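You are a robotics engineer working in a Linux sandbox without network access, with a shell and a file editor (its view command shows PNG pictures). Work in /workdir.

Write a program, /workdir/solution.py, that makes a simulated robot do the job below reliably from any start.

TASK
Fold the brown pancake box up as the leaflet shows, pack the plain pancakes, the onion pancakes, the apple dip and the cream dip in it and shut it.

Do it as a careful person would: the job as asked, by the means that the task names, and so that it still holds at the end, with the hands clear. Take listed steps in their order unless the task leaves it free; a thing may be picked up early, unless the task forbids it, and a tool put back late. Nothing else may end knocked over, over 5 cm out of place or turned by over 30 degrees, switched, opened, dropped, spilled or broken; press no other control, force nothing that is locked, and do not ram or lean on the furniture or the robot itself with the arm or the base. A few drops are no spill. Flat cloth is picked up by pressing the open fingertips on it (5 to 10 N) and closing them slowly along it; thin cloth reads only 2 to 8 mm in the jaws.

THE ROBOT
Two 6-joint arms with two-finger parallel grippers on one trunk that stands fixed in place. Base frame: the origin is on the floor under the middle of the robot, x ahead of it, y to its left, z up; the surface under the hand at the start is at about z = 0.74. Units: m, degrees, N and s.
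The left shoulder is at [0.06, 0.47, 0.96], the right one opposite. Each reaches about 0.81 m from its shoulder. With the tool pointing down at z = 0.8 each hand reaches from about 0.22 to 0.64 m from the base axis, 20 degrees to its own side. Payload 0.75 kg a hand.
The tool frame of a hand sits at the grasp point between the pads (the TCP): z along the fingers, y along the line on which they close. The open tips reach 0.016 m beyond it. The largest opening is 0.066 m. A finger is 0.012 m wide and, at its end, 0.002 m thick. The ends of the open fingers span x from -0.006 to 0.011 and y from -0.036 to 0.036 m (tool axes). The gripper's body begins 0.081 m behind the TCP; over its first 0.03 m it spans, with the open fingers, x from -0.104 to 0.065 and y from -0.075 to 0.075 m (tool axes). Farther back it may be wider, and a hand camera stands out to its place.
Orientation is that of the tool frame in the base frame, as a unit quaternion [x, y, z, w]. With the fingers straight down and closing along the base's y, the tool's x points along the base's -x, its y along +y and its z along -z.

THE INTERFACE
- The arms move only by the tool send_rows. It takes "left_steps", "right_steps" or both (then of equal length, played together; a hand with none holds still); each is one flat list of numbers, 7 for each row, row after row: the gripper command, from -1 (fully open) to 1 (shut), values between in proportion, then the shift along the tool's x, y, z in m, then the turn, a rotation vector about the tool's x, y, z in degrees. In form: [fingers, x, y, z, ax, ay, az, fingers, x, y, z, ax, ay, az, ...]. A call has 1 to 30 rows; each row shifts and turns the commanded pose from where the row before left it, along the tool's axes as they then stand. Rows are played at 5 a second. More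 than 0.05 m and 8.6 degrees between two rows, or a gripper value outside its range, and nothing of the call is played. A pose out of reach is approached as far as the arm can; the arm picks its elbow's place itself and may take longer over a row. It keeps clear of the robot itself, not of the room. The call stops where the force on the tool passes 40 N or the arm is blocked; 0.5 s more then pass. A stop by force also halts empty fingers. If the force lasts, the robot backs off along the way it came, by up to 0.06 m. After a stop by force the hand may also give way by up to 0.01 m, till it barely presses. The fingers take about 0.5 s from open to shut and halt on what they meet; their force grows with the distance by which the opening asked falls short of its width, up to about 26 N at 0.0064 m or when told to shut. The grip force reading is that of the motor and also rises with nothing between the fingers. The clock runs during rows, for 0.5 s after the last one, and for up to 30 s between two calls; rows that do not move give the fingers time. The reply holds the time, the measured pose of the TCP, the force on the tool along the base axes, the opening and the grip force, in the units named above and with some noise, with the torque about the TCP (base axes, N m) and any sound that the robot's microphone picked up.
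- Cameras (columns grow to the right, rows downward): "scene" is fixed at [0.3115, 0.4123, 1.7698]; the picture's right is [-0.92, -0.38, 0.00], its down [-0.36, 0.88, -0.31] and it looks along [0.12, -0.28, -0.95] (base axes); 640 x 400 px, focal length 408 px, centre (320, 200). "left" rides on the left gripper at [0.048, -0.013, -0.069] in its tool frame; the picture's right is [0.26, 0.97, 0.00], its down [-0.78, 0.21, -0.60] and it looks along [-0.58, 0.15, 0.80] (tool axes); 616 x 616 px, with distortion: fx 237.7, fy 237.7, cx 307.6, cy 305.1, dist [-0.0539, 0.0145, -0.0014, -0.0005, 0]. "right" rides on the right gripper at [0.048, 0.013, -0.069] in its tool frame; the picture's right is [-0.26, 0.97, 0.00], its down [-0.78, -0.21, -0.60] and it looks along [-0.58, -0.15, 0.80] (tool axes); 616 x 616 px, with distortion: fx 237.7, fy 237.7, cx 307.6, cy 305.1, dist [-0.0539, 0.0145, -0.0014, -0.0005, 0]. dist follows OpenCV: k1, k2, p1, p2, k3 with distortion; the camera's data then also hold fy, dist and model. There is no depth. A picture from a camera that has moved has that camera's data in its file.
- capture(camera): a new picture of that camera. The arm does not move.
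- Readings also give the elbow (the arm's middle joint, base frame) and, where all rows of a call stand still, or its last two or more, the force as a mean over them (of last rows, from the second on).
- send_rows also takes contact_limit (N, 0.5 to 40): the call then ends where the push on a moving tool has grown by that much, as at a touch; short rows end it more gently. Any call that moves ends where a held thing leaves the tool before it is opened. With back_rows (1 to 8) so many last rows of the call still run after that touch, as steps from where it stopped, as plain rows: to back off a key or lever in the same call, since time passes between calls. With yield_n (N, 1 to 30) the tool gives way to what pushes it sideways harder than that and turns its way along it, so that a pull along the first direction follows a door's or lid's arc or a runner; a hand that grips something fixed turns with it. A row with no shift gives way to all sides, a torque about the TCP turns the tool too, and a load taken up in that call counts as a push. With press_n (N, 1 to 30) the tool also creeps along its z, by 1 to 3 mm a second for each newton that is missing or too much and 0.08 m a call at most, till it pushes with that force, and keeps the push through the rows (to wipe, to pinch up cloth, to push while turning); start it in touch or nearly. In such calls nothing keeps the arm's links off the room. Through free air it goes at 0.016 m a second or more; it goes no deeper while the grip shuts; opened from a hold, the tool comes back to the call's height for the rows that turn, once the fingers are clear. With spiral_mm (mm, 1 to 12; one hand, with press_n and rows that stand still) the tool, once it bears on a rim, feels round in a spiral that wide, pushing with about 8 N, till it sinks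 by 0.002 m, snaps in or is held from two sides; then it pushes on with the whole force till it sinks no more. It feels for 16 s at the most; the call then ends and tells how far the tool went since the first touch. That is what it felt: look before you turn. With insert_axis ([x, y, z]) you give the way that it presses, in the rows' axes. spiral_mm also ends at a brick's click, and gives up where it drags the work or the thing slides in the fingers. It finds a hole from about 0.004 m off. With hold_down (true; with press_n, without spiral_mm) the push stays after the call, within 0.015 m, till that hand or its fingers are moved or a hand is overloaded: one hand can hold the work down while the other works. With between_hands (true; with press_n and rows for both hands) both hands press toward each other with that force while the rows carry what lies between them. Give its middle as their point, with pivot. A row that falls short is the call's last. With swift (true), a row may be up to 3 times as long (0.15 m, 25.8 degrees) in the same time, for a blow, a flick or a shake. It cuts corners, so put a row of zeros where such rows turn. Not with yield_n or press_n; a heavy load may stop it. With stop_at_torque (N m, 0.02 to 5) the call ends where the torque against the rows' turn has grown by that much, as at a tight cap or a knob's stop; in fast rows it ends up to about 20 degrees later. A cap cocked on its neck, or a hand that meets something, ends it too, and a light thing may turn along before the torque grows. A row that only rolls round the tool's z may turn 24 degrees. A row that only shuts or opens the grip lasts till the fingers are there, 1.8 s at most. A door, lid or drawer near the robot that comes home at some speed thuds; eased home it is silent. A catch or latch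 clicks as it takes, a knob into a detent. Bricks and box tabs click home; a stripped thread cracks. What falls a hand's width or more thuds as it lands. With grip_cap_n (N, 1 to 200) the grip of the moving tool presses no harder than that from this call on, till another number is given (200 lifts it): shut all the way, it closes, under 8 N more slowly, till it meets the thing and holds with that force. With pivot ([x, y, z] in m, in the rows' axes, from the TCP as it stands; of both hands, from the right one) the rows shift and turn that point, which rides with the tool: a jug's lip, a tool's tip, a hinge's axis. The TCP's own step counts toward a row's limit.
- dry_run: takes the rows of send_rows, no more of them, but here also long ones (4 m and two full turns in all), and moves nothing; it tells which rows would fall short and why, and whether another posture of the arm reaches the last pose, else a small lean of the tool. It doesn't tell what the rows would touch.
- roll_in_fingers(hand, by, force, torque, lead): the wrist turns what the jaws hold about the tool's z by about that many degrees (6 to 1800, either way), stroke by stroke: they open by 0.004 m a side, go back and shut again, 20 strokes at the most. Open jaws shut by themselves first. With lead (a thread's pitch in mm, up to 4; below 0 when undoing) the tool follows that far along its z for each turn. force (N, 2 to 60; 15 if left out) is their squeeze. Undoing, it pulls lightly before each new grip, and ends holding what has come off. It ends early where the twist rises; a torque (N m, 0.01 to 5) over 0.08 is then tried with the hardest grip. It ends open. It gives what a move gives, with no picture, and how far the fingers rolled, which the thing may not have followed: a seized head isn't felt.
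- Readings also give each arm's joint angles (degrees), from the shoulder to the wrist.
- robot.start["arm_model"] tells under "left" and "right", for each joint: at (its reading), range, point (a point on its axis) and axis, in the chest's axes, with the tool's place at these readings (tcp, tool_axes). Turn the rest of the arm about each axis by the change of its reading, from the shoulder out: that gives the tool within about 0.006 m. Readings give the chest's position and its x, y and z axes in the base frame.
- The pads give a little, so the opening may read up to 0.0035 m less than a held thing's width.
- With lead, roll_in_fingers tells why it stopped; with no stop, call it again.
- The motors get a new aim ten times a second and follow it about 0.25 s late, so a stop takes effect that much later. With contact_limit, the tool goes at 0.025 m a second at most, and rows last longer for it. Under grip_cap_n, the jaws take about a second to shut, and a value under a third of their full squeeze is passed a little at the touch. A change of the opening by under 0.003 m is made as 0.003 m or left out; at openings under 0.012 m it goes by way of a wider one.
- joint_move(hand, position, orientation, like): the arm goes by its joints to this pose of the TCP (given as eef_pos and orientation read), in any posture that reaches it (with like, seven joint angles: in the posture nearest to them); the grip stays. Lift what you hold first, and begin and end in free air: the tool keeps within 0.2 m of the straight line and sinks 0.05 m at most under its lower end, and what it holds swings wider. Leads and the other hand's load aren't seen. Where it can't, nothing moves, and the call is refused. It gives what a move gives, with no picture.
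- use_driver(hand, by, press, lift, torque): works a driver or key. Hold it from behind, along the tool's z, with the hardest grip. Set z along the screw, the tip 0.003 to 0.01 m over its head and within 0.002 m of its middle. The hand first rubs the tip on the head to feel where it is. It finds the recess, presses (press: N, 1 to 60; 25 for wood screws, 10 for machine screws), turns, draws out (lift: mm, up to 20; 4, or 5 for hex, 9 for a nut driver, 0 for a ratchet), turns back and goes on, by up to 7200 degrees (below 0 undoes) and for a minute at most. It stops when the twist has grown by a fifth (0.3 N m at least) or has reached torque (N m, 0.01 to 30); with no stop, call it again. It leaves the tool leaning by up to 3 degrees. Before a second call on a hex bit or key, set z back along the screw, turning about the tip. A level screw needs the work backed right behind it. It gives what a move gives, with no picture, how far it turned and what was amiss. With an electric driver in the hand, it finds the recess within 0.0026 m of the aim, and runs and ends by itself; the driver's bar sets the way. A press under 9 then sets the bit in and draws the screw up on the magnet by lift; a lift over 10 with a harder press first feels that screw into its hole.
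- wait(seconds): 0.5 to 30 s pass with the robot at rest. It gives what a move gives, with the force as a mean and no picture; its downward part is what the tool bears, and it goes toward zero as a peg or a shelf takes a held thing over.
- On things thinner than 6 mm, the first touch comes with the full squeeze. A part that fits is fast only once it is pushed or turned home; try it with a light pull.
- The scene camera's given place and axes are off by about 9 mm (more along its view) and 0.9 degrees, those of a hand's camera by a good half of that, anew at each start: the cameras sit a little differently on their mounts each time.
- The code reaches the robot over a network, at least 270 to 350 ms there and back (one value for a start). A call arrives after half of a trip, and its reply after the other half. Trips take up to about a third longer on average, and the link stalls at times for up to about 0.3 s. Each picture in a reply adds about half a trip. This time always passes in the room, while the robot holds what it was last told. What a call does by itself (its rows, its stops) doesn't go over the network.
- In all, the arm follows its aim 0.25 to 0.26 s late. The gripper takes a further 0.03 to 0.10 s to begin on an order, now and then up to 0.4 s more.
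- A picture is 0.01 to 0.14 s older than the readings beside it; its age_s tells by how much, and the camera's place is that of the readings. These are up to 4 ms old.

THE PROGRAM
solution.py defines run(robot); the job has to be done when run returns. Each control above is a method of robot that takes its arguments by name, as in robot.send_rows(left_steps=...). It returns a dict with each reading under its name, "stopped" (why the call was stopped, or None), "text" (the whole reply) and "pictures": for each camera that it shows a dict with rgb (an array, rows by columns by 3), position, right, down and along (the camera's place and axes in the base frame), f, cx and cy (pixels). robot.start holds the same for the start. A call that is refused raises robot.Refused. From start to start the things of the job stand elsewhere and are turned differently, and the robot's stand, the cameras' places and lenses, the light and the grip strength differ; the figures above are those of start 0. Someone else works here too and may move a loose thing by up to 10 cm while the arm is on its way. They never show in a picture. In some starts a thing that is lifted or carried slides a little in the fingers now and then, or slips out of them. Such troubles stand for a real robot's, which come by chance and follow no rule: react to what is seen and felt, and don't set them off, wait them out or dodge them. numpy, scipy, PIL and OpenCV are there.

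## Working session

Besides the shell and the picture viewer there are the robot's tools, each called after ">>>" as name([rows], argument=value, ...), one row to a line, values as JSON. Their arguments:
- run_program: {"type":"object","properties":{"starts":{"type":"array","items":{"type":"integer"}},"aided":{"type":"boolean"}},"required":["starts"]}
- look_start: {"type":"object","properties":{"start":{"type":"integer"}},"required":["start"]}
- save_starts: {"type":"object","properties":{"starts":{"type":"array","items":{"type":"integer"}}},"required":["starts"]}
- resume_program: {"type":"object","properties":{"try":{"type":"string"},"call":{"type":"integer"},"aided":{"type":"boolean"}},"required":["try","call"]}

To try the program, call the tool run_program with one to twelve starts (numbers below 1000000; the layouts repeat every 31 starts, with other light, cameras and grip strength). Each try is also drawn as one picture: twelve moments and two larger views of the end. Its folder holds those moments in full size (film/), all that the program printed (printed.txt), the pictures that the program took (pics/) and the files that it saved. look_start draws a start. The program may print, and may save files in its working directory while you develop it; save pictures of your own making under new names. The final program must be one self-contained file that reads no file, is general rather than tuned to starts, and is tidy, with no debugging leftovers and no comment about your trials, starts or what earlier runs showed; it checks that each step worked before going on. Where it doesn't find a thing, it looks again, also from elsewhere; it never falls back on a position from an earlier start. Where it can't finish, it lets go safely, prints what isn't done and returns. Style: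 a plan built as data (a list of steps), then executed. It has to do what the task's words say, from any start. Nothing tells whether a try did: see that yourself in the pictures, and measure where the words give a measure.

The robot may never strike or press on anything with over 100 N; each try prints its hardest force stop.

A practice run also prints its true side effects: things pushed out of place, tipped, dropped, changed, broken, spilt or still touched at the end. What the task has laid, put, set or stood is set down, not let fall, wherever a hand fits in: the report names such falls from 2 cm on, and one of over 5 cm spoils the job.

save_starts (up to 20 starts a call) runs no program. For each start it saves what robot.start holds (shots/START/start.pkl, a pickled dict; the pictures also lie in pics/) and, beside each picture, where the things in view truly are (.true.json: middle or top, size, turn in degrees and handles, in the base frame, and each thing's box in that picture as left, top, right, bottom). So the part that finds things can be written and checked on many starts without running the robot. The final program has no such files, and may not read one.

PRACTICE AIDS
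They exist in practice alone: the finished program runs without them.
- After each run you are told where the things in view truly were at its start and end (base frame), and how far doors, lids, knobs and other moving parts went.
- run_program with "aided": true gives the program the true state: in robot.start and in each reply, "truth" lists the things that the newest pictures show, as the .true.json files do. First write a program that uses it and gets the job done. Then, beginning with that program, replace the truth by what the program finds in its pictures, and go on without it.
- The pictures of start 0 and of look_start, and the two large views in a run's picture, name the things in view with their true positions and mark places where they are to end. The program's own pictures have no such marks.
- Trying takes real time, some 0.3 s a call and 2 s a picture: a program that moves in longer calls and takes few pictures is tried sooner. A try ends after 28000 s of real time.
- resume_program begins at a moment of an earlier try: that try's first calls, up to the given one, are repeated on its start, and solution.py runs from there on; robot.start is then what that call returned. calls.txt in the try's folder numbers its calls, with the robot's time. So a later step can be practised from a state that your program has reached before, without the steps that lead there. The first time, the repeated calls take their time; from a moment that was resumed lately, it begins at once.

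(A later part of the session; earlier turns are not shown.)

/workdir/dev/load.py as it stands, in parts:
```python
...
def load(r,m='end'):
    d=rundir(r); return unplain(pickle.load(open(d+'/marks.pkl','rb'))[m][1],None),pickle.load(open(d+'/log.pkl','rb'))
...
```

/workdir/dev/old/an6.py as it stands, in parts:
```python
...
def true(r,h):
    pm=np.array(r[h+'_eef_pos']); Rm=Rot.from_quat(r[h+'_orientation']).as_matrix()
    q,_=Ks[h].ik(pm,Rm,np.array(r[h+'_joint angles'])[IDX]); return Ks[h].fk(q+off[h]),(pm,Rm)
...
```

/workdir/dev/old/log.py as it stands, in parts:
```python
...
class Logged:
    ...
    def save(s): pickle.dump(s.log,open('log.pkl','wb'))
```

>>> run_program(starts=[26,27], aided=false)

```text
start 26: the program ran to its end; ended at 1547 s after 596 calls; force stops 0; side effects: none; picture: runs/074_start26/film.png
truly, at the start (base frame, m): brown pancake box middle [0.418, 0.298, 0.741], turned -68.0 degrees; plain pancakes middle [0.5, -0.098, 0.757], turned -114.0 degrees; brown pancake box inside top [0.422, 0.299, 0.743], turned -68.0 degrees; onion pancakes middle [0.379, -0.133, 0.757], turned -114.0 degrees; apple dip middle [0.466, -0.173, 0.757], turned -114.0 degrees; cream dip middle [0.412, -0.058, 0.757], turned -114.0 degrees; brown pancake box right outer wall middle [0.469, 0.173, 0.741], turned to 0.0 degrees (shut 90.0, open 0.0); brown pancake box front wall middle [0.326, 0.26, 0.741], turned to 0.0 degrees (shut 90.0, open 0.0); brown pancake box right front ear middle [0.376, 0.139, 0.741], turned to -0.0 degrees (shut 90.0, open 0.0); small red tray middle [0.439, -0.115, 0.746], turned -114.0 degrees; brown pancake box right wall top middle [0.482, 0.14, 0.741], turned to 0.0 degrees (shut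 90.0, open 0.0); brown pancake box right inner wall middle [0.495, 0.109, 0.741], turned to 0.0 degrees (shut 90.0, open 0.0); brown pancake box back wall middle [0.512, 0.336, 0.741], turned to -0.0 degrees (shut 90.0, open 0.0); brown pancake box right back ear middle [0.56, 0.214, 0.741], turned to 0.0 degrees (shut 90.0, open 0.0); brown pancake box left outer wall middle [0.368, 0.423, 0.741], turned to 0.0 degrees (shut 90.0, open 0.0); brown pancake box left front ear middle [0.277, 0.382, 0.741], turned to -0.0 degrees (shut 90.0, open 0.0)
truly, at the end (base frame, m): small red tray middle [0.439, -0.115, 0.746], turned -114.0 degrees; brown pancake box left wall top middle [0.406, 0.301, 0.804], turned to 94.7 degrees (shut 90.0, open 0.0); brown pancake box left outer wall middle [0.406, 0.305, 0.773], turned to 89.6 degrees (shut 90.0, open 0.0); brown pancake box left lid wing middle [0.406, 0.293, 0.779], turned to 89.5 degrees (shut 90.0, open 0.0); brown pancake box left inner wall middle [0.407, 0.297, 0.773], turned to 84.6 degrees (shut 90.0, open 0.0); brown pancake box lid middle [0.414, 0.201, 0.802], turned to 90.8 degrees (shut 90.0, open 0.0); brown pancake box front wall middle [0.345, 0.196, 0.773], turned to 89.2 degrees (shut 90.0, open 0.0); brown pancake box right wall top middle [0.421, 0.101, 0.804], turned to 94.7 degrees (shut 90.0, open 0.0); brown pancake box tuck flap middle [0.348, 0.196, 0.772], turned to 88.8 degrees (shut 90.0, open 0.0); brown pancake box right outer wall middle [0.422, 0.098, 0.773], turned to 89.6 degrees (shut 90.0, open 0.0); brown pancake box right inner wall middle [0.421, 0.105, 0.773], turned to 84.7 degrees (shut 90.0, open 0.0); brown pancake box back wall middle [0.482, 0.206, 0.773], turned to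 91.1 degrees (shut 90.0, open 0.0)
truly, parts that move: brown pancake box right outer wall turns from 90 (shut) to 0 (open) degrees: 0 at the start, -2.1 to 90.4 on the way, 89.6 at the end; brown pancake box front wall turns from 90 (shut) to 0 (open) degrees: 0 at the start, 0 to 152 on the way, 89.2 at the end; brown pancake box right front ear turns from 90 (shut) to 0 (open) degrees: -0 at the start, -39.7 to 166.8 on the way, 89.6 at the end; brown pancake box right wall top turns from 90 (shut) to 0 (open) degrees: 0 at the start, -0.3 to 97.9 on the way, 94.7 at the end; brown pancake box right inner wall turns from 90 (shut) to 0 (open) degrees: 0 at the start, 0 to 112.1 on the way, 84.7 at the end; brown pancake box back wall turns from 90 (shut) to 0 (open) degrees: -0 at the start, -0.3 to 154.1 on the way, 91.1 at the end; brown pancake box right back ear turns from 90 (shut) to 0 (open) degrees: 0 at the start, -23.4 to 158.8 on the way, 89.6 at the end; brown pancake box left outer wall turns from 90 (shut) to 0 (open) degrees: 0 at the start, -0.9 to 90.5 on the way, 89.6 at the end
) e(5.5,-3.9,0.6) F(-3,0,-7) op49.7 | 
#524 swung 130 l(-64,41,122) e(2.4,0.7,3.2) F(-4,-6,2) op49.7 | 
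#525 swung 166 l(-54,69,119) e(-2.3,4.5,1.5) F(-2,-8,6) op49.7 | 
#526 eased l(-103,29,117) e(-0.3,0.4,0.3) F(-0,-6,4) op49.7 | 
  fit [-7.5 -2.5 -0. ] 348 agree 1.00 left wing 92 lid -2
#533 looked l(-365,-93,223) e(-1.0,1.5,3.0) F(-0,0,4) op65.9 | 
== 34 bend the lid's right wing #533 t=1371 
#539 hold l(87,-15,63) e(1.0,1.1,0.5) F(-2,-4,26) op59.8 | 
#541 behind r(-130,90,116) e(0.1,-0.6,-0.0) F(-9,-10,5) op50.0 | 
#542 swung 15 r(-128,47,112) e(6.4,-7.7,-3.2) F(6,13,-9) op50.4 | 
#543 swung 30 r(-124,38,111) e(6.2,-7.4,-3.8) F(8,15,-10) op50.4 | 
#544 swung 50 r(-117,31,112) e(3.5,-5.1,-3.5) F(4,11,-10) op50.4 | 
#545 swung 90 r(-85,17,120) e(9.4,-11.9,2.0) F(-10,-7,6) op50.0 | 
#546 swung 130 r(-68,45,122) e(-1.7,3.0,2.1) F(-12,-9,5) op49.7 | 
#547 swung 166 r(-60,77,119) e(-8.2,11.0,1.6) F(-11,-11,8) op49.7 | 
#548 eased r(-103,32,117) e(-0.1,1.3,-0.7) F(11,11,-8) op50.0 | 
  fit [0.9 1.7 0.1] 368 agree 0.99 right wing 93 lid -2
#558 looked l(-365,-90,222) e(0.3,2.5,2.4) F(-0,-0,4) op65.9 | 
== 35 lower the lid #558 t=1442 
#561 hold r(99,-19,65) e(-1.1,-3.9,-1.2) F(2,-5,27) op60.1 | 
#563 behind l(-20,94,173) e(0.4,0.9,1.1) F(1,2,4) op0.0 | 
#564 broken l(-18,32,168) e(1.8,0.0,-0.4) F(8,14,0) op0.0 | 
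#565 lowered l(-20,-11,139) e(-0.0,1.4,0.5) F(7,12,0) op0.0 | 
#566 far l(-20,-30,109) e(-0.2,1.2,-0.3) F(-0,1,5) op0.0 | 
#567 eased l(-21,15,160) e(-1.0,0.5,0.2) F(-7,-9,-1) op0.0 | 
  fit [-3.5 -1.9 -0.4] 340 agree 0.90 lid 36
#573 looked l(-204,-16,120) e(-2.3,2.0,-0.2) F(-0,1,4) op65.9 | 
== 36 shut the lid #573 t=1489 
#577 astride l(-19,-5,131) e(1.1,-1.7,-1.2) F(8,8,-1) op56.2 | 
#578 astride l(-19,-10,126) e(1.4,-2.6,-1.2) F(8,7,0) op47.9 | 
#579 astride l(-18,-14,121) e(1.7,-3.6,-1.9) F(7,3,-0) op40.0 | 
#580 astride l(-18,-23,109) e(2.4,-4.3,-2.1) F(1,-3,6) op37.4 | 
#581 astride l(-18,-27,100) e(2.1,-3.2,-0.4) F(-5,-6,5) op38.2 | 
#582 astride l(-20,-27,90) e(0.1,-0.3,-0.1) F(-6,-3,3) op41.0 | 
#583 freed l(-23,-27,82) e(-3.3,1.4,-2.1) F(-5,-4,2) op65.9 | 
#584 down l(-24,-30,66) e(-3.6,0.4,-2.5) F(1,1,7) op65.9 | 
#585 pushed l(-23,-30,64) e(-3.5,0.6,-4.2) F(3,2,12) op65.9 | 
#586 off l(-22,-34,117) e(-1.9,0.2,-0.7) F(1,1,-8) op65.9 | 
  fit [ 0.8 -0.1 -0.1] 529 agree 0.98 lid 86
#594 looked l(-201,-21,120) e(-0.8,0.2,0.1) F(-1,1,4) op65.9 | 
== 37 take the hands away #594 t=1540 
The box is folded, packed and shut.
== end  #596 t=1546

start 27: the program ran to its end; ended at 1608 s after 629 calls; force stops 0; side effects: none; picture: runs/074_start27/film.png
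truly, at the start (base frame, m): brown pancake box middle [0.389, 0.281, 0.741], turned -92.0 degrees; plain pancakes middle [0.44, -0.08, 0.757], turned -104.0 degrees; brown pancake box inside top [0.393, 0.281, 0.743], turned -92.0 degrees; onion pancakes middle [0.327, -0.136, 0.757], turned -104.0 degrees; apple dip middle [0.42, -0.16, 0.757], turned -104.0 degrees; cream dip middle [0.347, -0.056, 0.757], turned -104.0 degrees; brown pancake box front wall middle [0.289, 0.284, 0.741], turned to 0.0 degrees (shut 90.0, open 0.0); brown pancake box right outer wall middle [0.384, 0.146, 0.741], turned to 0.0 degrees (shut 90.0, open 0.0); small red tray middle [0.383, -0.108, 0.746], turned -104.0 degrees; brown pancake box right front ear middle [0.285, 0.153, 0.741], turned to -0.0 degrees (shut 90.0, open 0.0); brown pancake box right wall top middle [0.383, 0.111, 0.741], turned to 0.0 degrees (shut 90.0, open 0.0); brown pancake box back wall middle [0.489, 0.278, 0.741], turned to -0.0 degrees (shut 90.0, open 0.0); brown pancake box right back ear middle [0.483, 0.147, 0.741], turned to 0.0 degrees (shut 90.0, open 0.0); brown pancake box right inner wall middle [0.382, 0.077, 0.741], turned to 0.0 degrees (shut 90.0, open 0.0); brown pancake box left outer wall middle [0.393, 0.416, 0.741], turned to 0.0 degrees (shut 90.0, open 0.0); brown pancake box left front ear middle [0.294, 0.415, 0.741], turned to -0.0 degrees (shut 90.0, open 0.0)
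truly, at the end (base frame, m): small red tray middle [0.383, -0.108, 0.746], turned -104.0 degrees; brown pancake box left wall top middle [0.428, 0.306, 0.804], turned to 93.7 degrees (shut 90.0, open 0.0); brown pancake box left outer wall middle [0.427, 0.309, 0.773], turned to 89.6 degrees (shut 90.0, open 0.0); brown pancake box left lid wing middle [0.427, 0.298, 0.779], turned to 89.0 degrees (shut 90.0, open 0.0); brown pancake box left inner wall middle [0.428, 0.302, 0.773], turned to 85.7 degrees (shut 90.0, open 0.0); brown pancake box lid middle [0.434, 0.206, 0.802], turned to 90.7 degrees (shut 90.0, open 0.0); brown pancake box front wall middle [0.364, 0.202, 0.773], turned to 89.2 degrees (shut 90.0, open 0.0); brown pancake box tuck flap middle [0.367, 0.202, 0.772], turned to 88.9 degrees (shut 90.0, open 0.0); brown pancake box right wall top middle [0.439, 0.106, 0.804], turned to 93.8 degrees (shut 90.0, open 0.0); brown pancake box right outer wall middle [0.439, 0.102, 0.773], turned to 89.6 degrees (shut 90.0, open 0.0); brown pancake box right inner wall middle [0.439, 0.11, 0.773], turned to 85.6 degrees (shut 90.0, open 0.0); brown pancake box back wall middle [0.502, 0.21, 0.773], turned to 91.2 degrees (shut 90.0, open 0.0)
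truly, parts that move: brown pancake box front wall turns from 90 (shut) to 0 (open) degrees: 0 at the start, 0 to 150.6 on the way, 89.2 at the end; brown pancake box right outer wall turns from 90 (shut) to 0 (open) degrees: 0 at the start, -3.1 to 90.4 on the way, 89.6 at the end; brown pancake box right front ear turns from 90 (shut) to 0 (open) degrees: -0 at the start, -34.1 to 169.9 on the way, 89.6 at the end; brown pancake box right wall top turns from 90 (shut) to 0 (open) degrees: 0 at the start, -0.7 to 94.8 on the way, 93.8 at the end; brown pancake box back wall turns from 90 (shut) to 0 (open) degrees: -0 at the start, -0 to 153.1 on the way, 91.2 at the end; brown pancake box right back ear turns from 90 (shut) to 0 (open) degrees: 0 at the start, -36.8 to 156.1 on the way, 89.6 at the end; brown pancake box right inner wall turns from 90 (shut) to 0 (open) degrees: 0 at the start, 0 to 112.2 on the way, 85.6 at the end; brown pancake box left outer wall turns from 90 (shut) to 0 (open) degrees: 0 at the start, -1.5 to 90.5 on the way, 89.6 at the end
.1,-0.4) F(-3,2,-8) op50.0 | 
#556 swung 130 l(-63,41,121) e(3.8,0.6,2.4) F(-3,-5,-0) op49.8 | 
#557 swung 166 l(-52,68,119) e(-0.1,3.4,1.7) F(-1,-8,5) op49.7 | 
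#558 eased l(-101,28,116) e(2.0,0.1,-0.7) F(1,-6,5) op50.0 | 
  fit [-2.4 -2.3  0. ] 341 agree 0.99 left wing 91 lid -2
#566 looked l(-364,-100,223) e(-1.0,-0.7,3.1) F(-1,0,4) op65.9 | 
== 34 bend the lid's right wing #566 t=1430 
#572 hold l(87,-17,61) e(1.0,-1.2,-1.8) F(-1,-1,22) op60.1 | 
#574 behind r(-129,88,116) e(0.9,-2.0,0.0) F(-11,-12,5) op49.6 | 
#575 swung 15 r(-128,46,111) e(6.4,-8.8,-3.9) F(8,16,-9) op50.0 | 
#576 swung 30 r(-124,36,110) e(6.2,-9.3,-4.2) F(7,15,-9) op50.0 | 
#577 swung 50 r(-117,29,110) e(3.6,-6.9,-5.1) F(6,13,-11) op50.0 | 
#578 swung 90 r(-84,16,117) e(9.9,-13.1,-0.6) F(-11,-9,3) op49.6 | 
#579 swung 130 r(-67,43,121) e(-0.2,1.1,0.6) F(-11,-11,6) op49.4 | 
#580 swung 166 r(-60,74,118) e(-8.1,8.5,0.1) F(-11,-10,8) op49.1 | 
#581 eased r(-102,31,116) e(0.3,0.9,-2.1) F(12,11,-9) op49.6 | 
  fit [ 0.7  1.8 -0.9] 377 agree 0.99 right wing 93 lid -1
#591 looked l(-363,-101,221) e(-0.5,1.7,1.3) F(0,0,4) op65.9 | 
== 35 lower the lid #591 t=1501 
#594 hold r(101,-16,65) e(1.5,-1.2,-1.0) F(1,-3,26) op59.6 | 
#596 behind l(-18,94,175) e(1.7,0.7,2.3) F(1,1,4) op0.0 | 
#597 broken l(-19,31,168) e(1.4,-1.1,-0.7) F(8,16,0) op0.0 | 
#598 lowered l(-19,-13,139) e(1.3,-0.1,0.0) F(7,11,2) op0.0 | 
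#599 far l(-19,-32,109) e(1.0,-0.3,-0.1) F(-0,1,7) op0.0 | 
#600 eased l(-21,15,160) e(-0.6,0.5,-0.6) F(-7,-10,-1) op0.0 | 
  fit [-1.7  0.7  0.1] 325 agree 0.91 lid 35
#606 looked l(-200,-17,119) e(-1.1,1.2,-1.0) F(-1,1,3) op65.9 | 
== 36 shut the lid #606 t=1549 
#610 astride l(-19,-4,132) e(1.0,-0.5,-0.1) F(8,8,-0) op55.3 | 
#611 astride l(-19,-10,126) e(1.3,-2.7,-1.3) F(7,6,-1) op47.7 | 
#612 astride l(-19,-14,120) e(1.4,-3.4,-2.7) F(7,4,-2) op39.5 | 
#613 astride l(-18,-23,109) e(2.0,-4.3,-2.5) F(1,-3,7) op36.7 | 
#614 astride l(-18,-27,99) e(1.7,-3.1,-1.4) F(-6,-8,6) op37.5 | 
#615 astride l(-18,-28,91) e(1.8,-1.0,0.9) F(-6,-4,3) op40.6 | 
#616 freed l(-21,-27,82) e(-1.3,1.2,-1.7) F(-6,-4,3) op65.9 | 
#617 down l(-21,-30,66) e(-1.1,-0.2,-1.7) F(2,2,7) op65.9 | 
#618 pushed l(-22,-33,62) e(-2.1,-2.5,-6.6) F(0,1,4) op65.9 | 
#619 off l(-20,-35,118) e(0.1,-0.3,0.3) F(1,1,-7) op65.9 | 
  fit [ 0.4 -0.2  0. ] 522 agree 0.97 lid 86
#627 looked l(-201,-21,121) e(-0.7,-0.3,0.7) F(-0,1,4) op65.9 | 
== 37 take the hands away #627 t=1601 
The box is folded, packed and shut.
== end  #629 t=1607
```

```bash
cd /workdir; for r in 074_start26 074_start27; do echo $r; grep -n "Could\|STOP\|NOTE\|fit\|twist\|^== .*'\|has been\|scan" runs/$r/printed.txt | cut -c1-130; grep "in box" runs/$r/printed.txt | tail -1; done; python3 -c "
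from PIL import Image
a=[Image.open(f'/workdir/runs/074_start{n}/film.png') for n in (26,27)]
W=Image.new('RGB',(1920,1000))
for i,im in enumerate(a): W.paste(im.resize((960,750)),(i*960,0))
W.crop((0,0,1920,750)).save('/tmp/a.png')"
```

```text
074_start26
6:twist -0.4540997038847365 shift [16.27 -1.48  0.  ]
8:  fit [ 0.1 -0.2  0.1] 99 agree 0.93
13:  fit [-2.1 -2.  -0.2] 495 agree 1.00 left back ear 24
26:  fit [-4.5 -6.2 -1.3] 254 agree 1.00 back wall 54
29:  fit [ 0.8 -0.  -0. ] 63 agree 0.99 back wall 54
34:  fit [-1.7  2.6  0.1] 233 agree 1.00 left inner 22 back wall 54
37:  fit [ 2.  -2.   0.4] 63 agree 1.00 back wall 54
42:  fit [-3.7  1.5 -0.4] 221 agree 0.99 front wall 21 back wall 54
48:  fit [ 3.3  0.1 -0.8] 197 agree 0.98 front wall 66 back wall 54
62:  fit [ 0.  -0.2  0. ] 202 agree 1.00 front wall 90 left front ear -18 back wall 54
73:  fit [-5.   0.4  1.1] 233 agree 0.99 back wall 87 left back ear -13 front wall 90
83:  fit [-4.8  0.6  1.3] 220 agree 0.99 back wall 91 left back ear -24 front wall 90
93:  fit [-0.6  0.5  0.1] 221 agree 0.99 left back ear 89 left front ear 91 front wall 84 back wall 83
106:  fit [ 0.8 -0.3  0.1] 201 agree 0.99 front wall 89 back wall 90
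122:#224 STOP stopped in row 5 (left hand): the held thing left the tool; the commanded pose is now the measured one
123:#224 NOTE heard: click, click
129:  fit [ 4.6  0.2 -1.8] 165 agree 0.95
134:  fit [-1.8 -2.4  0.2] 234 agree 0.97 left back ear -25 left front ear -19
138:  fit [-0.3  0.5 -0.1] 40 agree 1.00
143:  fit [0.  2.4 0.1] 211 agree 0.97 left inner 23
153:  fit [-0.6 -0.5 -0.2] 210 agree 0.98 left back ear 89 left front ear 88
172:#319 STOP stopped in row 4 (left hand): the held thing left the tool; the commanded pose is now the measured one
173:#320 STOP stopped in row 1 (left hand): the held thing left the tool; the commanded pose is now the measured one
176:#325 NOTE heard: click, click
182:  fit [-0.6 -2.1  0.3] 147 agree 0.96
187:  fit [-3.9 -1.9  1. ] 116 agree 0.98
200:  fit [-0.  -0.2  0.1] 116 agree 0.98
222:  fit [ 0.1  0.1 -0.1] 124 agree 0.97
244:  fit [-0.1 -0.   0. ] 135 agree 0.98
266:  fit [ 0.2  0.2 -0.2] 121 agree 0.98
279:== 32 bend the lid's end flap #494 t=1269 
280:  fit [ 0.  -0.2  0.2] 133 agree 0.97
287:  fit [-0.  -1.  -0.3] 386 agree 0.99 tuck 59 lid 0
289:== 33 bend the lid's left wing #517 t=1324 
298:  fit [-7.5 -2.5 -0. ] 348 agree 1.00 left wing 92 lid -2
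300:== 34 bend the lid's right wing #533 t=1371 
310:  fit [0.9 1.7 0.1] 368 agree 0.99 right wing 93 lid -2
319:  fit [-3.5 -1.9 -0.4] 340 agree 0.90 lid 36
332:  fit [ 0.8 -0.1 -0.1] 529 agree 0.98 lid 86
in box {'plain pancakes': array([-34.25,  34.01]), 'onion pancakes': array([35.26, 37.16]), 'apple dip': array([-34.42, -27.19]), 'cream dip': array([ 34.93, -26.04])}
074_start27
6:twist -0.5013125127289442 shift [-13.27  -1.1    0.  ]
8:  fit [ 0.5 -0.3  0. ] 99 agree 0.99
13:  fit [ 1.7  2.1 -0.2] 504 agree 1.00 left back ear 21
26:  fit [-7.1 -3.7 -2.9] 217 agree 0.98 back wall 54
29:  fit [1.3 0.2 0.2] 62 agree 0.99 back wall 55
34:  fit [-1.5  2.4 -0.2] 227 agree 0.98 left inner 20 back wall 54
37:  fit [0.1 0.2 0.4] 68 agree 1.00 back wall 56
42:  fit [-2.6 -0.6 -0.5] 206 agree 0.99 front wall 19 back wall 53
48:  fit [ 2.5 -0.  -0.6] 189 agree 0.99 front wall 67 back wall 53
61:  fit [-0.  -0.2 -0. ] 214 agree 0.98 front wall 90 left front ear -15 back wall 53
72:  fit [-3.1  0.4  1. ] 243 agree 0.97 back wall 86 left back ear -12 front wall 89
82:  fit [-3.   0.3  1. ] 225 agree 0.99 back wall 90 left back ear -23 front wall 89
92:  fit [0.4 0.9 0.2] 241 agree 0.99 left back ear 90 left front ear 91 front wall 83 back wall 81
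105:  fit [ 0.8 -0.3  0.1] 225 agree 0.99 front wall 88 back wall 88
121:#224 STOP stopped in row 5 (left hand): the held thing left the tool; the commanded pose is now the measured one
122:#226 NOTE heard: click, click
129:  fit [ 0.2  1.3 -1.4] 160 agree 0.98
134:  fit [2.5 1.6 0.3] 221 agree 0.97 left back ear -24 left front ear -15
138:  fit [-1.1  0.1 -0.4] 41 agree 1.00
143:  fit [1.3 2.6 0.5] 224 agree 0.97 left inner 22
153:  fit [-1.2 -0.  -0.3] 205 agree 0.98 left back ear 89 left front ear 87
154:scan left back ear 105
155:  fit [-0.   0.1 -0. ] 206 agree 0.98 left back ear 102 left front ear 84
174:#321 STOP stopped in row 4 (left hand): the held thing left the tool; the commanded pose is now the measured one
177:#326 STOP stopped in row 4 (left hand): the held thing left the tool; the commanded pose is now the measured one
181:#334 NOTE heard: click, click
187:  fit [-0.2 -0.2  0.1] 125 agree 0.97
192:  fit [-1. -0. -0.] 141 agree 0.97
205:  fit [ 0.2  0.2 -0. ] 139 agree 0.99
229:  fit [ 0.  -0.1  0.1] 139 agree 0.99
251:  fit [ 0.1  0.  -0. ] 143 agree 0.99
273:  fit [-0.  -0.1 -0. ] 150 agree 0.99
292:== 32 bend the lid's end flap #528 t=1332 
293:  fit [-0.2 -0.1 -0.1] 142 agree 0.98
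300:  fit [2.7 1.8 0. ] 391 agree 0.99 tuck 64 lid 0
302:== 33 bend the lid's left wing #549 t=1382 
311:  fit [-2.4 -2.3  0. ] 341 agree 0.99 left wing 91 lid -2
313:== 34 bend the lid's right wing #566 t=1430 
323:  fit [ 0.7  1.8 -0.9] 377 agree 0.99 right wing 93 lid -1
332:  fit [-1.7  0.7  0.1] 325 agree 0.91 lid 35
345:  fit [ 0.4 -0.2  0. ] 522 agree 0.97 lid 86
in box {'onion pancakes': array([32.52, 34.81]), 'cream dip': array([ 34.02, -29.45]), 'apple dip': array([-36.16, -29.54])}
```

View /tmp/a.png

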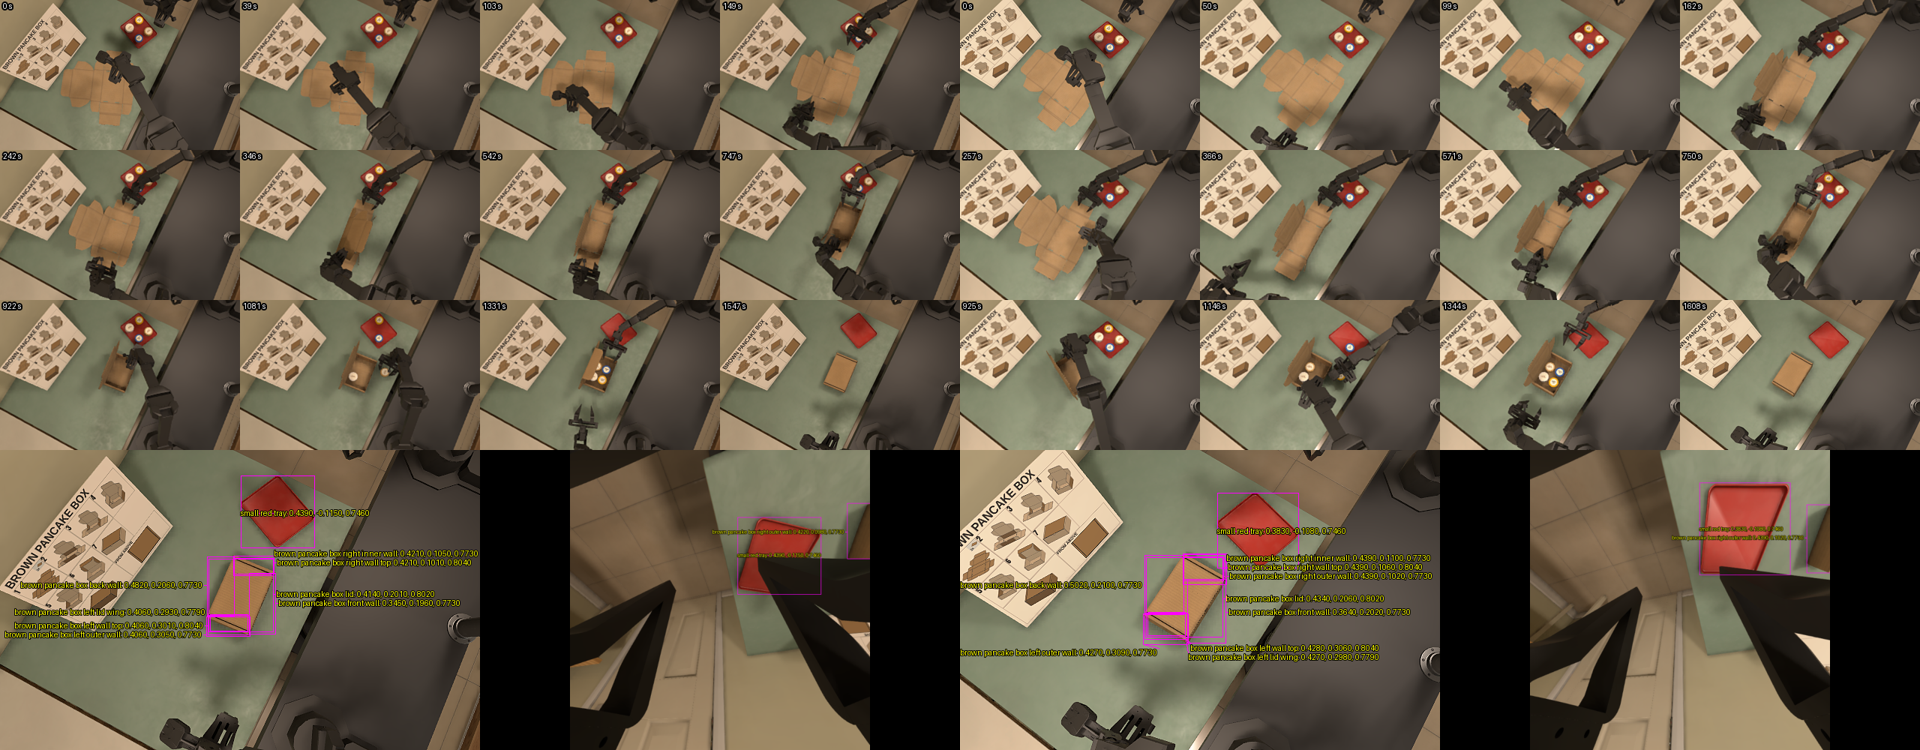

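```bash
cd /workdir && cat fin.py && ./fin.py && wc -l solution.py && python3 -m pyflakes solution.py; grep -n "say(\|# dev\|print(\|truth\|open(\|pickle\|mark(" solution.py; awk 'length>120' solution.py | wc -l; stat -c '%y %n' runs/073_start25/calls.txt runs/074_start26/calls.txt runs/074_start27/calls.txt; python3 - <<'E'
import json,glob
for n in range(20):
    T={}
    for f in glob.glob(f'/workdir/shots/{n}/pics/*.true.json'):
        d=json.load(open(f)); d=d if isinstance(d,list) else d.get('things',d)
        for t in d: T[t['name']]=t
    b=T.get('brown pancake box'); t=T.get('small red tray')
    print(n,n+31,b['centre'][:2],b['yaw'],t and (t['centre'][:2],t['yaw']))
E
```

```text
#!/usr/bin/env python3
# fin.py : the final program, without the development lines
import glob,re,py_compile,sys
src=''.join(open(f).read() for f in sorted(glob.glob('/workdir/src/[a-y]_*.py')))
out=[l for l in src.split('\n') if not l.endswith('# dev') and not re.match(r'\s*say\(',l)]
path=sys.argv[1] if len(sys.argv)>1 else '/workdir/solution.py'
open(path,'w').write(re.sub(r'\n{4,}','\n\n\n','\n'.join(out))); py_compile.compile(path,doraise=True); print(len(out),'lines')
1627 lines
1624 solution.py
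1602:        print(f"Could not {step.what}: {trouble}.")
1621:        print("The box is folded, packed and shut.")
1624:        print(f"Stopped, since {trouble}. Not done: {'; '.join(step.what for step in PLAN[index:])}.")
0
1970-01-01 00:00:00.000000000 +0000 runs/073_start25/calls.txt
1970-01-01 00:00:00.000000000 +0000 runs/074_start26/calls.txt
1970-01-01 00:00:00.000000000 +0000 runs/074_start27/calls.txt
0 31 [0.316, 0.241] -58.0 ([0.341, -0.148], 105.0)
1 32 [0.343, 0.303] -124.0 ([0.377, -0.099], 27.0)
2 33 [0.328, 0.255] -89.0 ([0.433, -0.107], -22.0)
3 34 [0.397, 0.256] -79.0 ([0.462, -0.069], -69.0)
4 35 [0.337, 0.255] -106.0 ([0.411, -0.179], -168.0)
5 36 [0.386, 0.268] -78.0 ([0.495, -0.106], -90.0)
6 37 [0.304, 0.177] -73.0 ([0.424, -0.253], -71.0)
7 38 [0.345, 0.21] -85.0 ([0.466, -0.165], -23.0)
8 39 [0.349, 0.262] -79.0 ([0.491, -0.084], 75.0)
9 40 [0.449, 0.344] -56.0 ([0.528, -0.047], -4.0)
10 41 [0.309, 0.284] -107.0 ([0.446, -0.081], -58.0)
11 42 [0.35, 0.166] -55.0 ([0.508, -0.212], -71.0)
12 43 [0.397, 0.232] -76.0 None
13 44 [0.341, 0.166] -86.0 ([0.528, -0.171], 86.0)
14 45 [0.439, 0.222] -56.0 ([0.415, -0.107], 82.0)
15 46 [0.382, 0.226] -58.0 None
16 47 [0.336, 0.235] -92.0 None
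17 48 [0.369, 0.235] -69.0 ([0.517, -0.137], 77.0)
18 49 [0.329, 0.253] -112.0 ([0.346, -0.116], -81.0)
19 50 [0.376, 0.162] -65.0 None
python3.13: No module named pyflakes
```

>>> run_program(starts=[28], aided=false)

```text
start 28: the program ran to its end; ended at 1166 s after 448 calls; force stops 1, the hardest at 43 N; side effects: none; picture: runs/075_start28/film.png
truly, at the start (base frame, m): brown pancake box middle [0.346, 0.234, 0.741], turned -75.0 degrees; plain pancakes middle [0.484, -0.118, 0.757], turned -116.0 degrees; brown pancake box inside top [0.35, 0.235, 0.743], turned -75.0 degrees; onion pancakes middle [0.362, -0.15, 0.757], turned -116.0 degrees; apple dip middle [0.448, -0.192, 0.757], turned -116.0 degrees; cream dip middle [0.398, -0.076, 0.757], turned -116.0 degrees; brown pancake box right outer wall middle [0.381, 0.104, 0.741], turned to 0.0 degrees (shut 90.0, open 0.0); brown pancake box back wall middle [0.443, 0.261, 0.741], turned to -0.0 degrees (shut 90.0, open 0.0); brown pancake box right back ear middle [0.476, 0.134, 0.741], turned to 0.0 degrees (shut 90.0, open 0.0); brown pancake box front wall middle [0.249, 0.208, 0.741], turned to 0.0 degrees (shut 90.0, open 0.0); brown pancake box right wall top middle [0.39, 0.07, 0.741], turned to 0.0 degrees (shut 90.0, open 0.0); brown pancake box right front ear middle [0.284, 0.082, 0.741], turned to -0.0 degrees (shut 90.0, open 0.0); brown pancake box right inner wall middle [0.399, 0.037, 0.741], turned to 0.0 degrees (shut 90.0, open 0.0); brown pancake box left outer wall middle [0.311, 0.365, 0.741], turned to 0.0 degrees (shut 90.0, open 0.0); brown pancake box lid middle [0.539, 0.286, 0.741], turned to 0.0 degrees (shut 90.0, open 0.0); brown pancake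 box left back ear middle [0.408, 0.387, 0.741], turned to 0.0 degrees (shut 90.0, open 0.0)
truly, at the end (base frame, m): brown pancake box middle [0.406, 0.179, 0.741], turned 95.0 degrees; plain pancakes middle [0.484, -0.118, 0.757], turned -116.0 degrees; brown pancake box inside top [0.402, 0.179, 0.743], turned 95.0 degrees; onion pancakes middle [0.362, -0.15, 0.757], turned -116.0 degrees; apple dip middle [0.448, -0.192, 0.757], turned -116.0 degrees; cream dip middle [0.398, -0.076, 0.757], turned -116.0 degrees; brown pancake box right inner wall middle [0.391, 0.358, 0.787], turned to 46.8 degrees (shut 90.0, open 0.0); brown pancake box right lid wing middle [0.327, 0.289, 0.874], turned to 0.1 degrees (shut 90.0, open 0.0); small red tray middle [0.423, -0.134, 0.746], turned -116.0 degrees; brown pancake box right wall top middle [0.392, 0.347, 0.755], turned to 16.5 degrees (shut 90.0, open 0.0); brown pancake box left lid wing middle [0.346, 0.058, 0.874], turned to 1.0 degrees (shut 90.0, open 0.0); brown pancake box right outer wall middle [0.395, 0.313, 0.748], turned to 11.3 degrees (shut 90.0, open 0.0); brown pancake box right back ear middle [0.36, 0.276, 0.772], turned to 89.1 degrees (shut 90.0, open 0.0); brown pancake box right front ear middle [0.435, 0.281, 0.771], turned to 91.9 degrees (shut 90.0, open 0.0); brown pancake box tuck flap middle [0.336, 0.173, 0.967], turned to -0.0 degrees (shut 90.0, open 0.0); brown pancake box left wall top middle [0.414, 0.079, 0.804], turned to 94.2 degrees (shut 90.0, open 0.0)
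truly, parts that move: brown pancake box right outer wall turns from 90 (shut) to 0 (open) degrees: 0 at the start, -2.5 to 90.4 on the way, 11.3 at the end; brown pancake box back wall turns from 90 (shut) to 0 (open) degrees: -0 at the start, -0.2 to 153.7 on the way, 89.3 at the end; brown pancake box right back ear turns from 90 (shut) to 0 (open) degrees: 0 at the start, -28.4 to 160.4 on the way, 89.1 at the end; brown pancake box front wall turns from 90 (shut) to 0 (open) degrees: 0 at the start, 0 to 151.3 on the way, 91.2 at the end; brown pancake box right wall top turns from 90 (shut) to 0 (open) degrees: 0 at the start, -0.3 to 94.1 on the way, 16.5 at the end; brown pancake box right front ear turns from 90 (shut) to 0 (open) degrees: -0 at the start, -37.6 to 166.1 on the way, 91.9 at the end; brown pancake box right inner wall turns from 90 (shut) to 0 (open) degrees: 0 at the start, 0 to 99.6 on the way, 46.8 at the end; brown pancake box left outer wall turns from 90 (shut) to 0 (open) degrees: 0 at the start, -0.3 to 90.4 on the way, 89.6 at the end
Could not press the right tabs home: the tabs did not click.
Could not press the right tabs home: the tabs did not click.
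Could not roll the right inner wall down: the left arm was held up: stopped in row 8 (left hand): the force on the tool passed its limit at 43 N (the readings are from after the stop); the commanded pose is now the measured one.
Stopped, since the box is not to be found. Not done: roll the right inner wall down; press the right tabs home; turn the box back; pack the plain pancakes; pack the onion pancakes; pack the apple dip; pack the cream dip; see that all four tubs are in the box; bend the lid's end flap; bend the lid's left wing; bend the lid's right wing; lower the lid; shut the lid; take the hands away.
```

View /workdir/runs/075_start28/film.png

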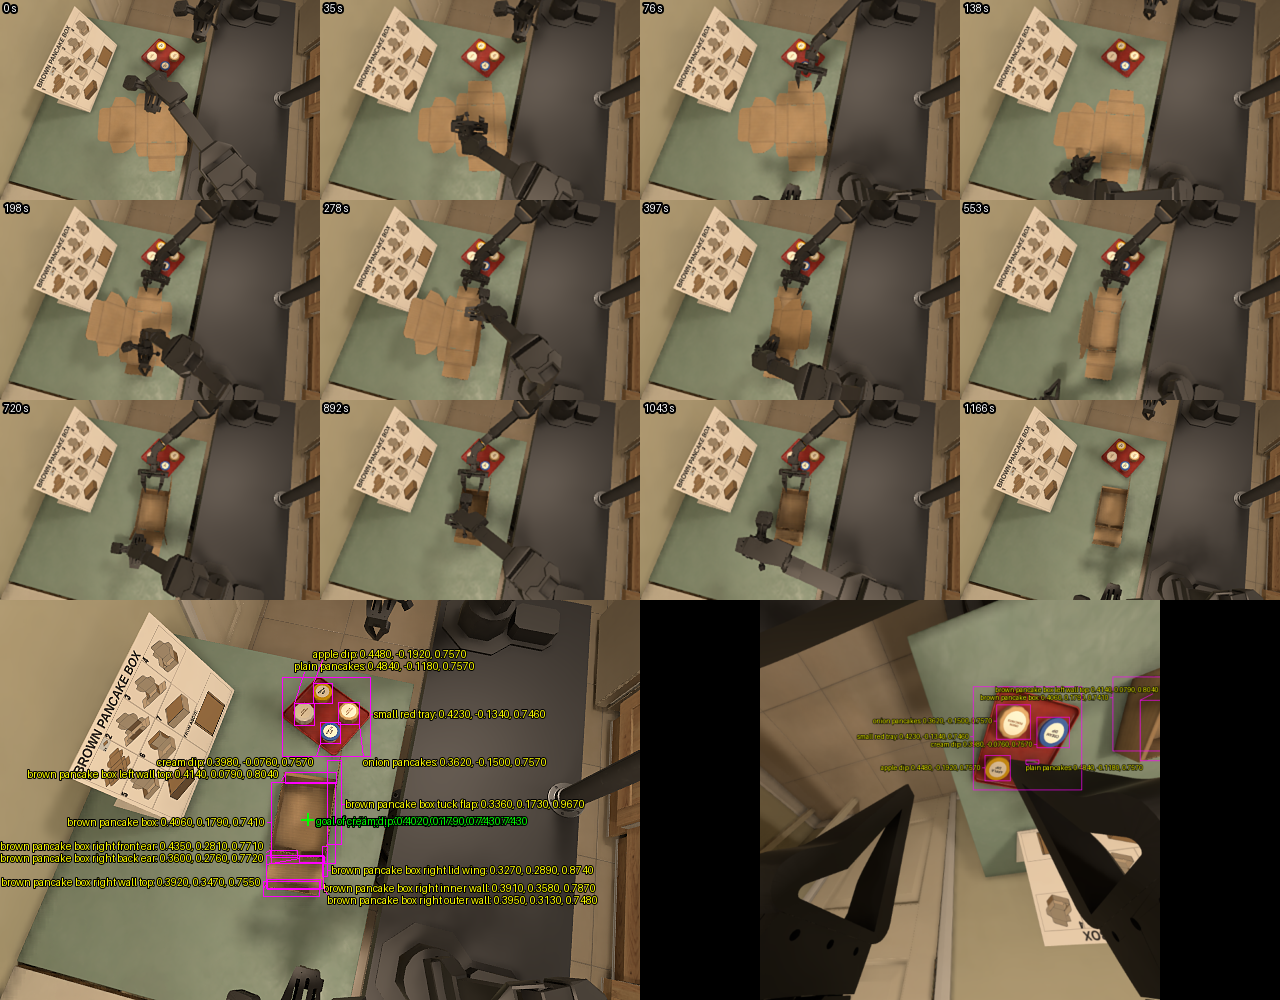

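```bash
cd /workdir && ls runs/075_start28 runs/075_start28/film; ls runs/075_start28/pics | grep png | tr '\n' ' '; sed -n '250,450p' runs/075_start28/calls.txt | tr '\n' ';' | sed 's/ s send_rows//g'; echo; sed -n '/== 22/,/== 26/p' runs/074_start27/printed.txt | cut -c1-150;  sed -n '/== 22/,/== 26/p' runs/074_start26/printed.txt | cut -c1-150; cat mk.py; cat ex/full.py
```

```text
runs/075_start28:
calls.txt
film
film.png
pics
printed.txt
solution.py

runs/075_start28/film:
00_0s.png
01_35s.png
02_76s.png
03_138s.png
04_198s.png
05_278s.png
06_397s.png
07_553s.png
08_720s.png
09_892s.png
10_1043s.png
11_1166s.png
000_left.png 000_right.png 000_scene.png 001_scene.png 004_left.png 007_left.png 011_left.png 013_left.png 016_left.png 019_left.png 021_left.png 025_left.png 030_right.png 034_right.png 037_right.png 040_right.png 042_right.png 045_right.png 049_left.png 064_left.png 066_left.png 091_left.png 094_left.png 096_left.png 108_left.png 110_left.png 112_left.png 124_left.png 126_left.png 138_left.png 140_left.png 160_left.png 162_left.png 177_left.png 179_left.png 192_left.png 195_left.png 213_left.png 215_left.png 247_left.png 249_left.png 289_left.png 291_left.png 305_left.png 307_left.png 312_left.png 322_left.png 324_left.png 342_left.png 344_left.png 402_left.png 404_left.png 459_left.png 461_left.png 494_left.png 496_left.png 498_scene.png 501_left.png 503_left.png 250 674.1;251 678.3;252 679.8;253 681.9;254 683.8;255 686.2;256 693.2;257 696.4;258 696.8 s capture;259 698.9;260 699.3 s capture;261 704.7;262 706.6;263 709.5;264 713.6;265 714.2 s capture;266 716.5;267 719.8;268 726.5;269 730.6;270 732.9;271 734.5;272 737.1;273 741.4;274 741.8 s capture;275 744.0;276 744.4 s capture;277 748.9;278 752.7;279 759.8;280 763.0;281 764.5;282 770.1;283 772.6;284 776.3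;285 778.9;286 785.9;287 788.8;288 790.3;289 796.0;290 798.5;291 802.4;292 802.8 s capture;293 804.8;294 805.2 s capture;295 810.6;296 812.7;297 814.8;298 817.3;299 819.3;300 821.1;301 822.4;302 824.5;303 826.4;304 828.9;305 830.8;306 832.5;307 835.1;308 838.2;309 839.9;310 845.5;311 850.3;312 852.1;313 853.6;314 855.5;315 857.4;316 862.4;317 864.2;318 868.6;319 873.5;320 875.2;321 877.0;322 878.7;323 880.3;324 883.6;325 885.7;326 888.0;327 891.6;328 893.6;329 895.2;330 897.1;331 898.4;332 899.6;333 901.0;334 902.3;335 903.5;336 906.9;337 909.2;338 910.3;339 912.9;340 915.4;341 916.7;342 920.2;343 921.5;344 924.1;345 925.8;346 929.5;347 930.6;348 932.0;349 935.3;350 935.8 s capture;351 938.3;352 938.7 s capture;353 942.1;354 948.3;355 950.3;356 953.3;357 955.9;358 959.0;359 960.6;360 966.3;361 971.0;362 972.8;363 974.3;364 976.1;365 978.1;366 983.0;367 985.0;368 989.8;369 994.1;370 996.4;371 998.1;372 1000.0;373 1001.5;374 1003.9;375 1005.8;376 1008.4;377 1010.9;378 1013.3;379 1014.5 s joint_move;380 1018.0;381 1019.9;382 1021.4;383 1023.3;384 1024.6;385 1025.9;386 1027.4;387 1028.7;388 1030.0;389 1033.3;390 1035.7;391 1036.8;392 1039.3;393 1041.8;394 1043.0;395 1046.6;396 1047.9;397 1050.4;398 1052.1;399 1053.3 s joint_move;400 1057.0;401 1058.1;402 1059.4;403 1062.8;404 1063.1 s capture;405 1065.6;406 1066.0 s capture;407 1069.3;408 1075.7;409 1077.6;410 1080.6;411 1083.1;412 1086.2;413 1087.9;414 1093.5;415 1098.2;416 1100.0;417 1101.5;418 1103.4;419 1105.3;420 1110.2;421 1112.1;422 1114.5;423 1116.4;424 1117.5;425 1119.0;426 1121.5;427 1122.7 s joint_move;428 1124.4;429 1127.2;430 1128.5;431 1131.0;432 1132.8;433 1133.9 s joint_move;434 1137.6;435 1138.7;436 1140.0;437 1143.3;438 1143.7 s capture;439 1146.2;440 1146.5 s capture;441 1149.9;442 1152.2 s capture;443 1155.9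;444 1159.0;445 1159.4 s capture;446 1162.0;447 1162.4 s capture;448 1165.5;
== 22 stand the long walls upright for the right end #306 t=811 
== 23 raise the right outer wall #306 t=811 
#310 raised l(-98,-20,107) e(-1.6,0.1,0.2) F(-3,8,5) op0.0 | 
#311 over l(-64,-21,79) e(-1.2,-1.2,1.9) F(-1,6,8) op0.0 | 
#312 press l(-62,-21,77) e(-0.7,-1.3,2.8) F(-5,4,22) op0.0 | 
#313 press l(-59,-21,74) e(0.9,-1.0,2.2) F(-5,3,24) op0.0 | 
#314 press l(-57,-21,67) e(0.9,-0.8,0.1) F(-3,-8,9) op0.0 | 
#315 press l(-57,-21,61) e(-0.6,-1.0,-0.3) F(-4,-5,10) op0.0 | 
#315 ironed l(-57,-21,61) e(-0.6,-1.0,-0.3) F(-4,-5,10) op0.0 | 
#316 off l(-120,-18,100) e(0.3,1.7,0.3) F(0,-6,-8) op0.0 | 
== 24 roll the right inner wall down #316 t=840 
#319 rolled l(-65,-21,31) e(1.4,-0.7,1.9) F(-5,7,2) op45.9 | 
#320 low l(-75,-19,21) e(2.4,1.4,1.6) F(-6,8,3) op40.0 | 
#321 STOP stopped in row 4 (left hand): the held thing left the tool; the commanded pose is now the measured one
#323 closed l(-91,-19,25) e(3.5,1.1,-0.2) F(-3,7,4) op22.3 | 
#324 squeezed l(-91,-19,25) e(3.5,1.1,0.0) F(-4,7,4) op15.7 | 
#326 STOP stopped in row 4 (left hand): the held thing left the tool; the commanded pose is now the measured one
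#328 seated l(-99,-19,19) e(0.9,1.3,2.2) F(1,1,10) op8.5 | 
#330 off l(-99,-29,112) e(0.6,1.0,-3.0) F(-0,-3,-6) op40.5 | 
== 25 press the right tabs home #330 t=872 
#334 NOTE heard: click, click
#335 press l(-97,-15,65) e(0.8,-0.3,0.9) F(-1,1,22) op44.1 | 
#336 press l(-97,-15,65) e(0.7,-0.4,0.8) F(1,-2,26) op44.0 | 
#337 press l(-97,-15,65) e(0.7,-0.3,0.7) F(-3,4,27) op44.1 | 
#338 press l(-97,-15,65) e(0.7,-0.3,0.6) F(-4,4,30) op44.1 | 
== 26 turn the box back #340 t=891 
== 22 stand the long walls upright for the right end #304 t=807 
== 23 raise the right outer wall #304 t=807 
#308 raised l(-98,-21,108) e(-2.2,-0.7,0.4) F(-1,9,5) op0.0 | 
#309 over l(-66,-21,81) e(-2.7,-1.5,4.0) F(-4,6,11) op0.0 | 
#310 press l(-61,-21,77) e(-0.4,-0.8,3.3) F(-6,5,22) op0.0 | 
#311 press l(-60,-20,75) e(-0.4,-0.4,2.8) F(-7,5,29) op0.0 | 
#312 press l(-59,-21,69) e(-1.1,-1.0,2.3) F(-5,-2,14) op0.0 | 
#313 press l(-59,-21,63) e(-3.0,-1.2,1.8) F(-6,-0,14) op0.0 | 
#313 ironed l(-59,-21,63) e(-3.0,-1.2,1.8) F(-6,-0,14) op0.0 | 
#314 off l(-120,-19,101) e(-0.1,0.5,0.6) F(1,-7,-8) op0.0 | 
== 24 roll the right inner wall down #314 t=836 
#317 rolled l(-67,-21,31) e(-0.6,-0.9,1.8) F(-5,8,2) op45.7 | 
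#318 low l(-76,-21,21) e(1.2,-1.1,1.8) F(-4,7,3) op41.0 | 
#319 STOP stopped in row 4 (left hand): the held thing left the tool; the commanded pose is now the measured one
#320 STOP stopped in row 1 (left hand): the held thing left the tool; the commanded pose is now the measured one
#322 closed l(-94,-20,25) e(1.0,-0.0,0.4) F(1,-1,3) op22.7 | 
#323 squeezed l(-94,-19,25) e(1.3,0.7,-0.0) F(1,0,6) op16.6 | 
#325 NOTE heard: click, click
#325 seated l(-101,-20,17) e(-0.7,0.1,-0.1) F(-0,1,6) op9.4 | 
#327 off l(-100,-30,112) e(-0.4,0.5,-2.6) F(1,-1,-6) op40.3 | 
== 25 press the right tabs home #327 t=866 
#332 press l(-96,-16,68) e(2.1,-1.1,3.6) F(-0,0,28) op44.3 | 
== 26 turn the box back #334 t=881 
#!/usr/bin/env python3
# mk.py exp.py [run mark]
import sys,glob,pickle,base64,zlib,py_compile
src=''.join(open(f).read() for f in sorted(glob.glob('/workdir/src/[a-y]_*.py')))
src=src.replace('Closer(robot), 0,','None, 0,')
state=None
if len(sys.argv)>2:
    d=glob.glob(f'/workdir/runs/{sys.argv[2]}*')[0]; m=pickle.load(open(d+'/marks.pkl','rb'))[sys.argv[3]]
    state=base64.b64encode(zlib.compress(pickle.dumps(m))).decode(); print('resume',d.split('/')[-1],'call',m[0])
open('/workdir/solution.py','w').write(src+f'STATE={state!r}\n'+open('/workdir/dev/harness.py').read()+open(sys.argv[1]).read())
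py_compile.compile('/workdir/solution.py',doraise=True)
def main(j): final_run(j.robot)
```

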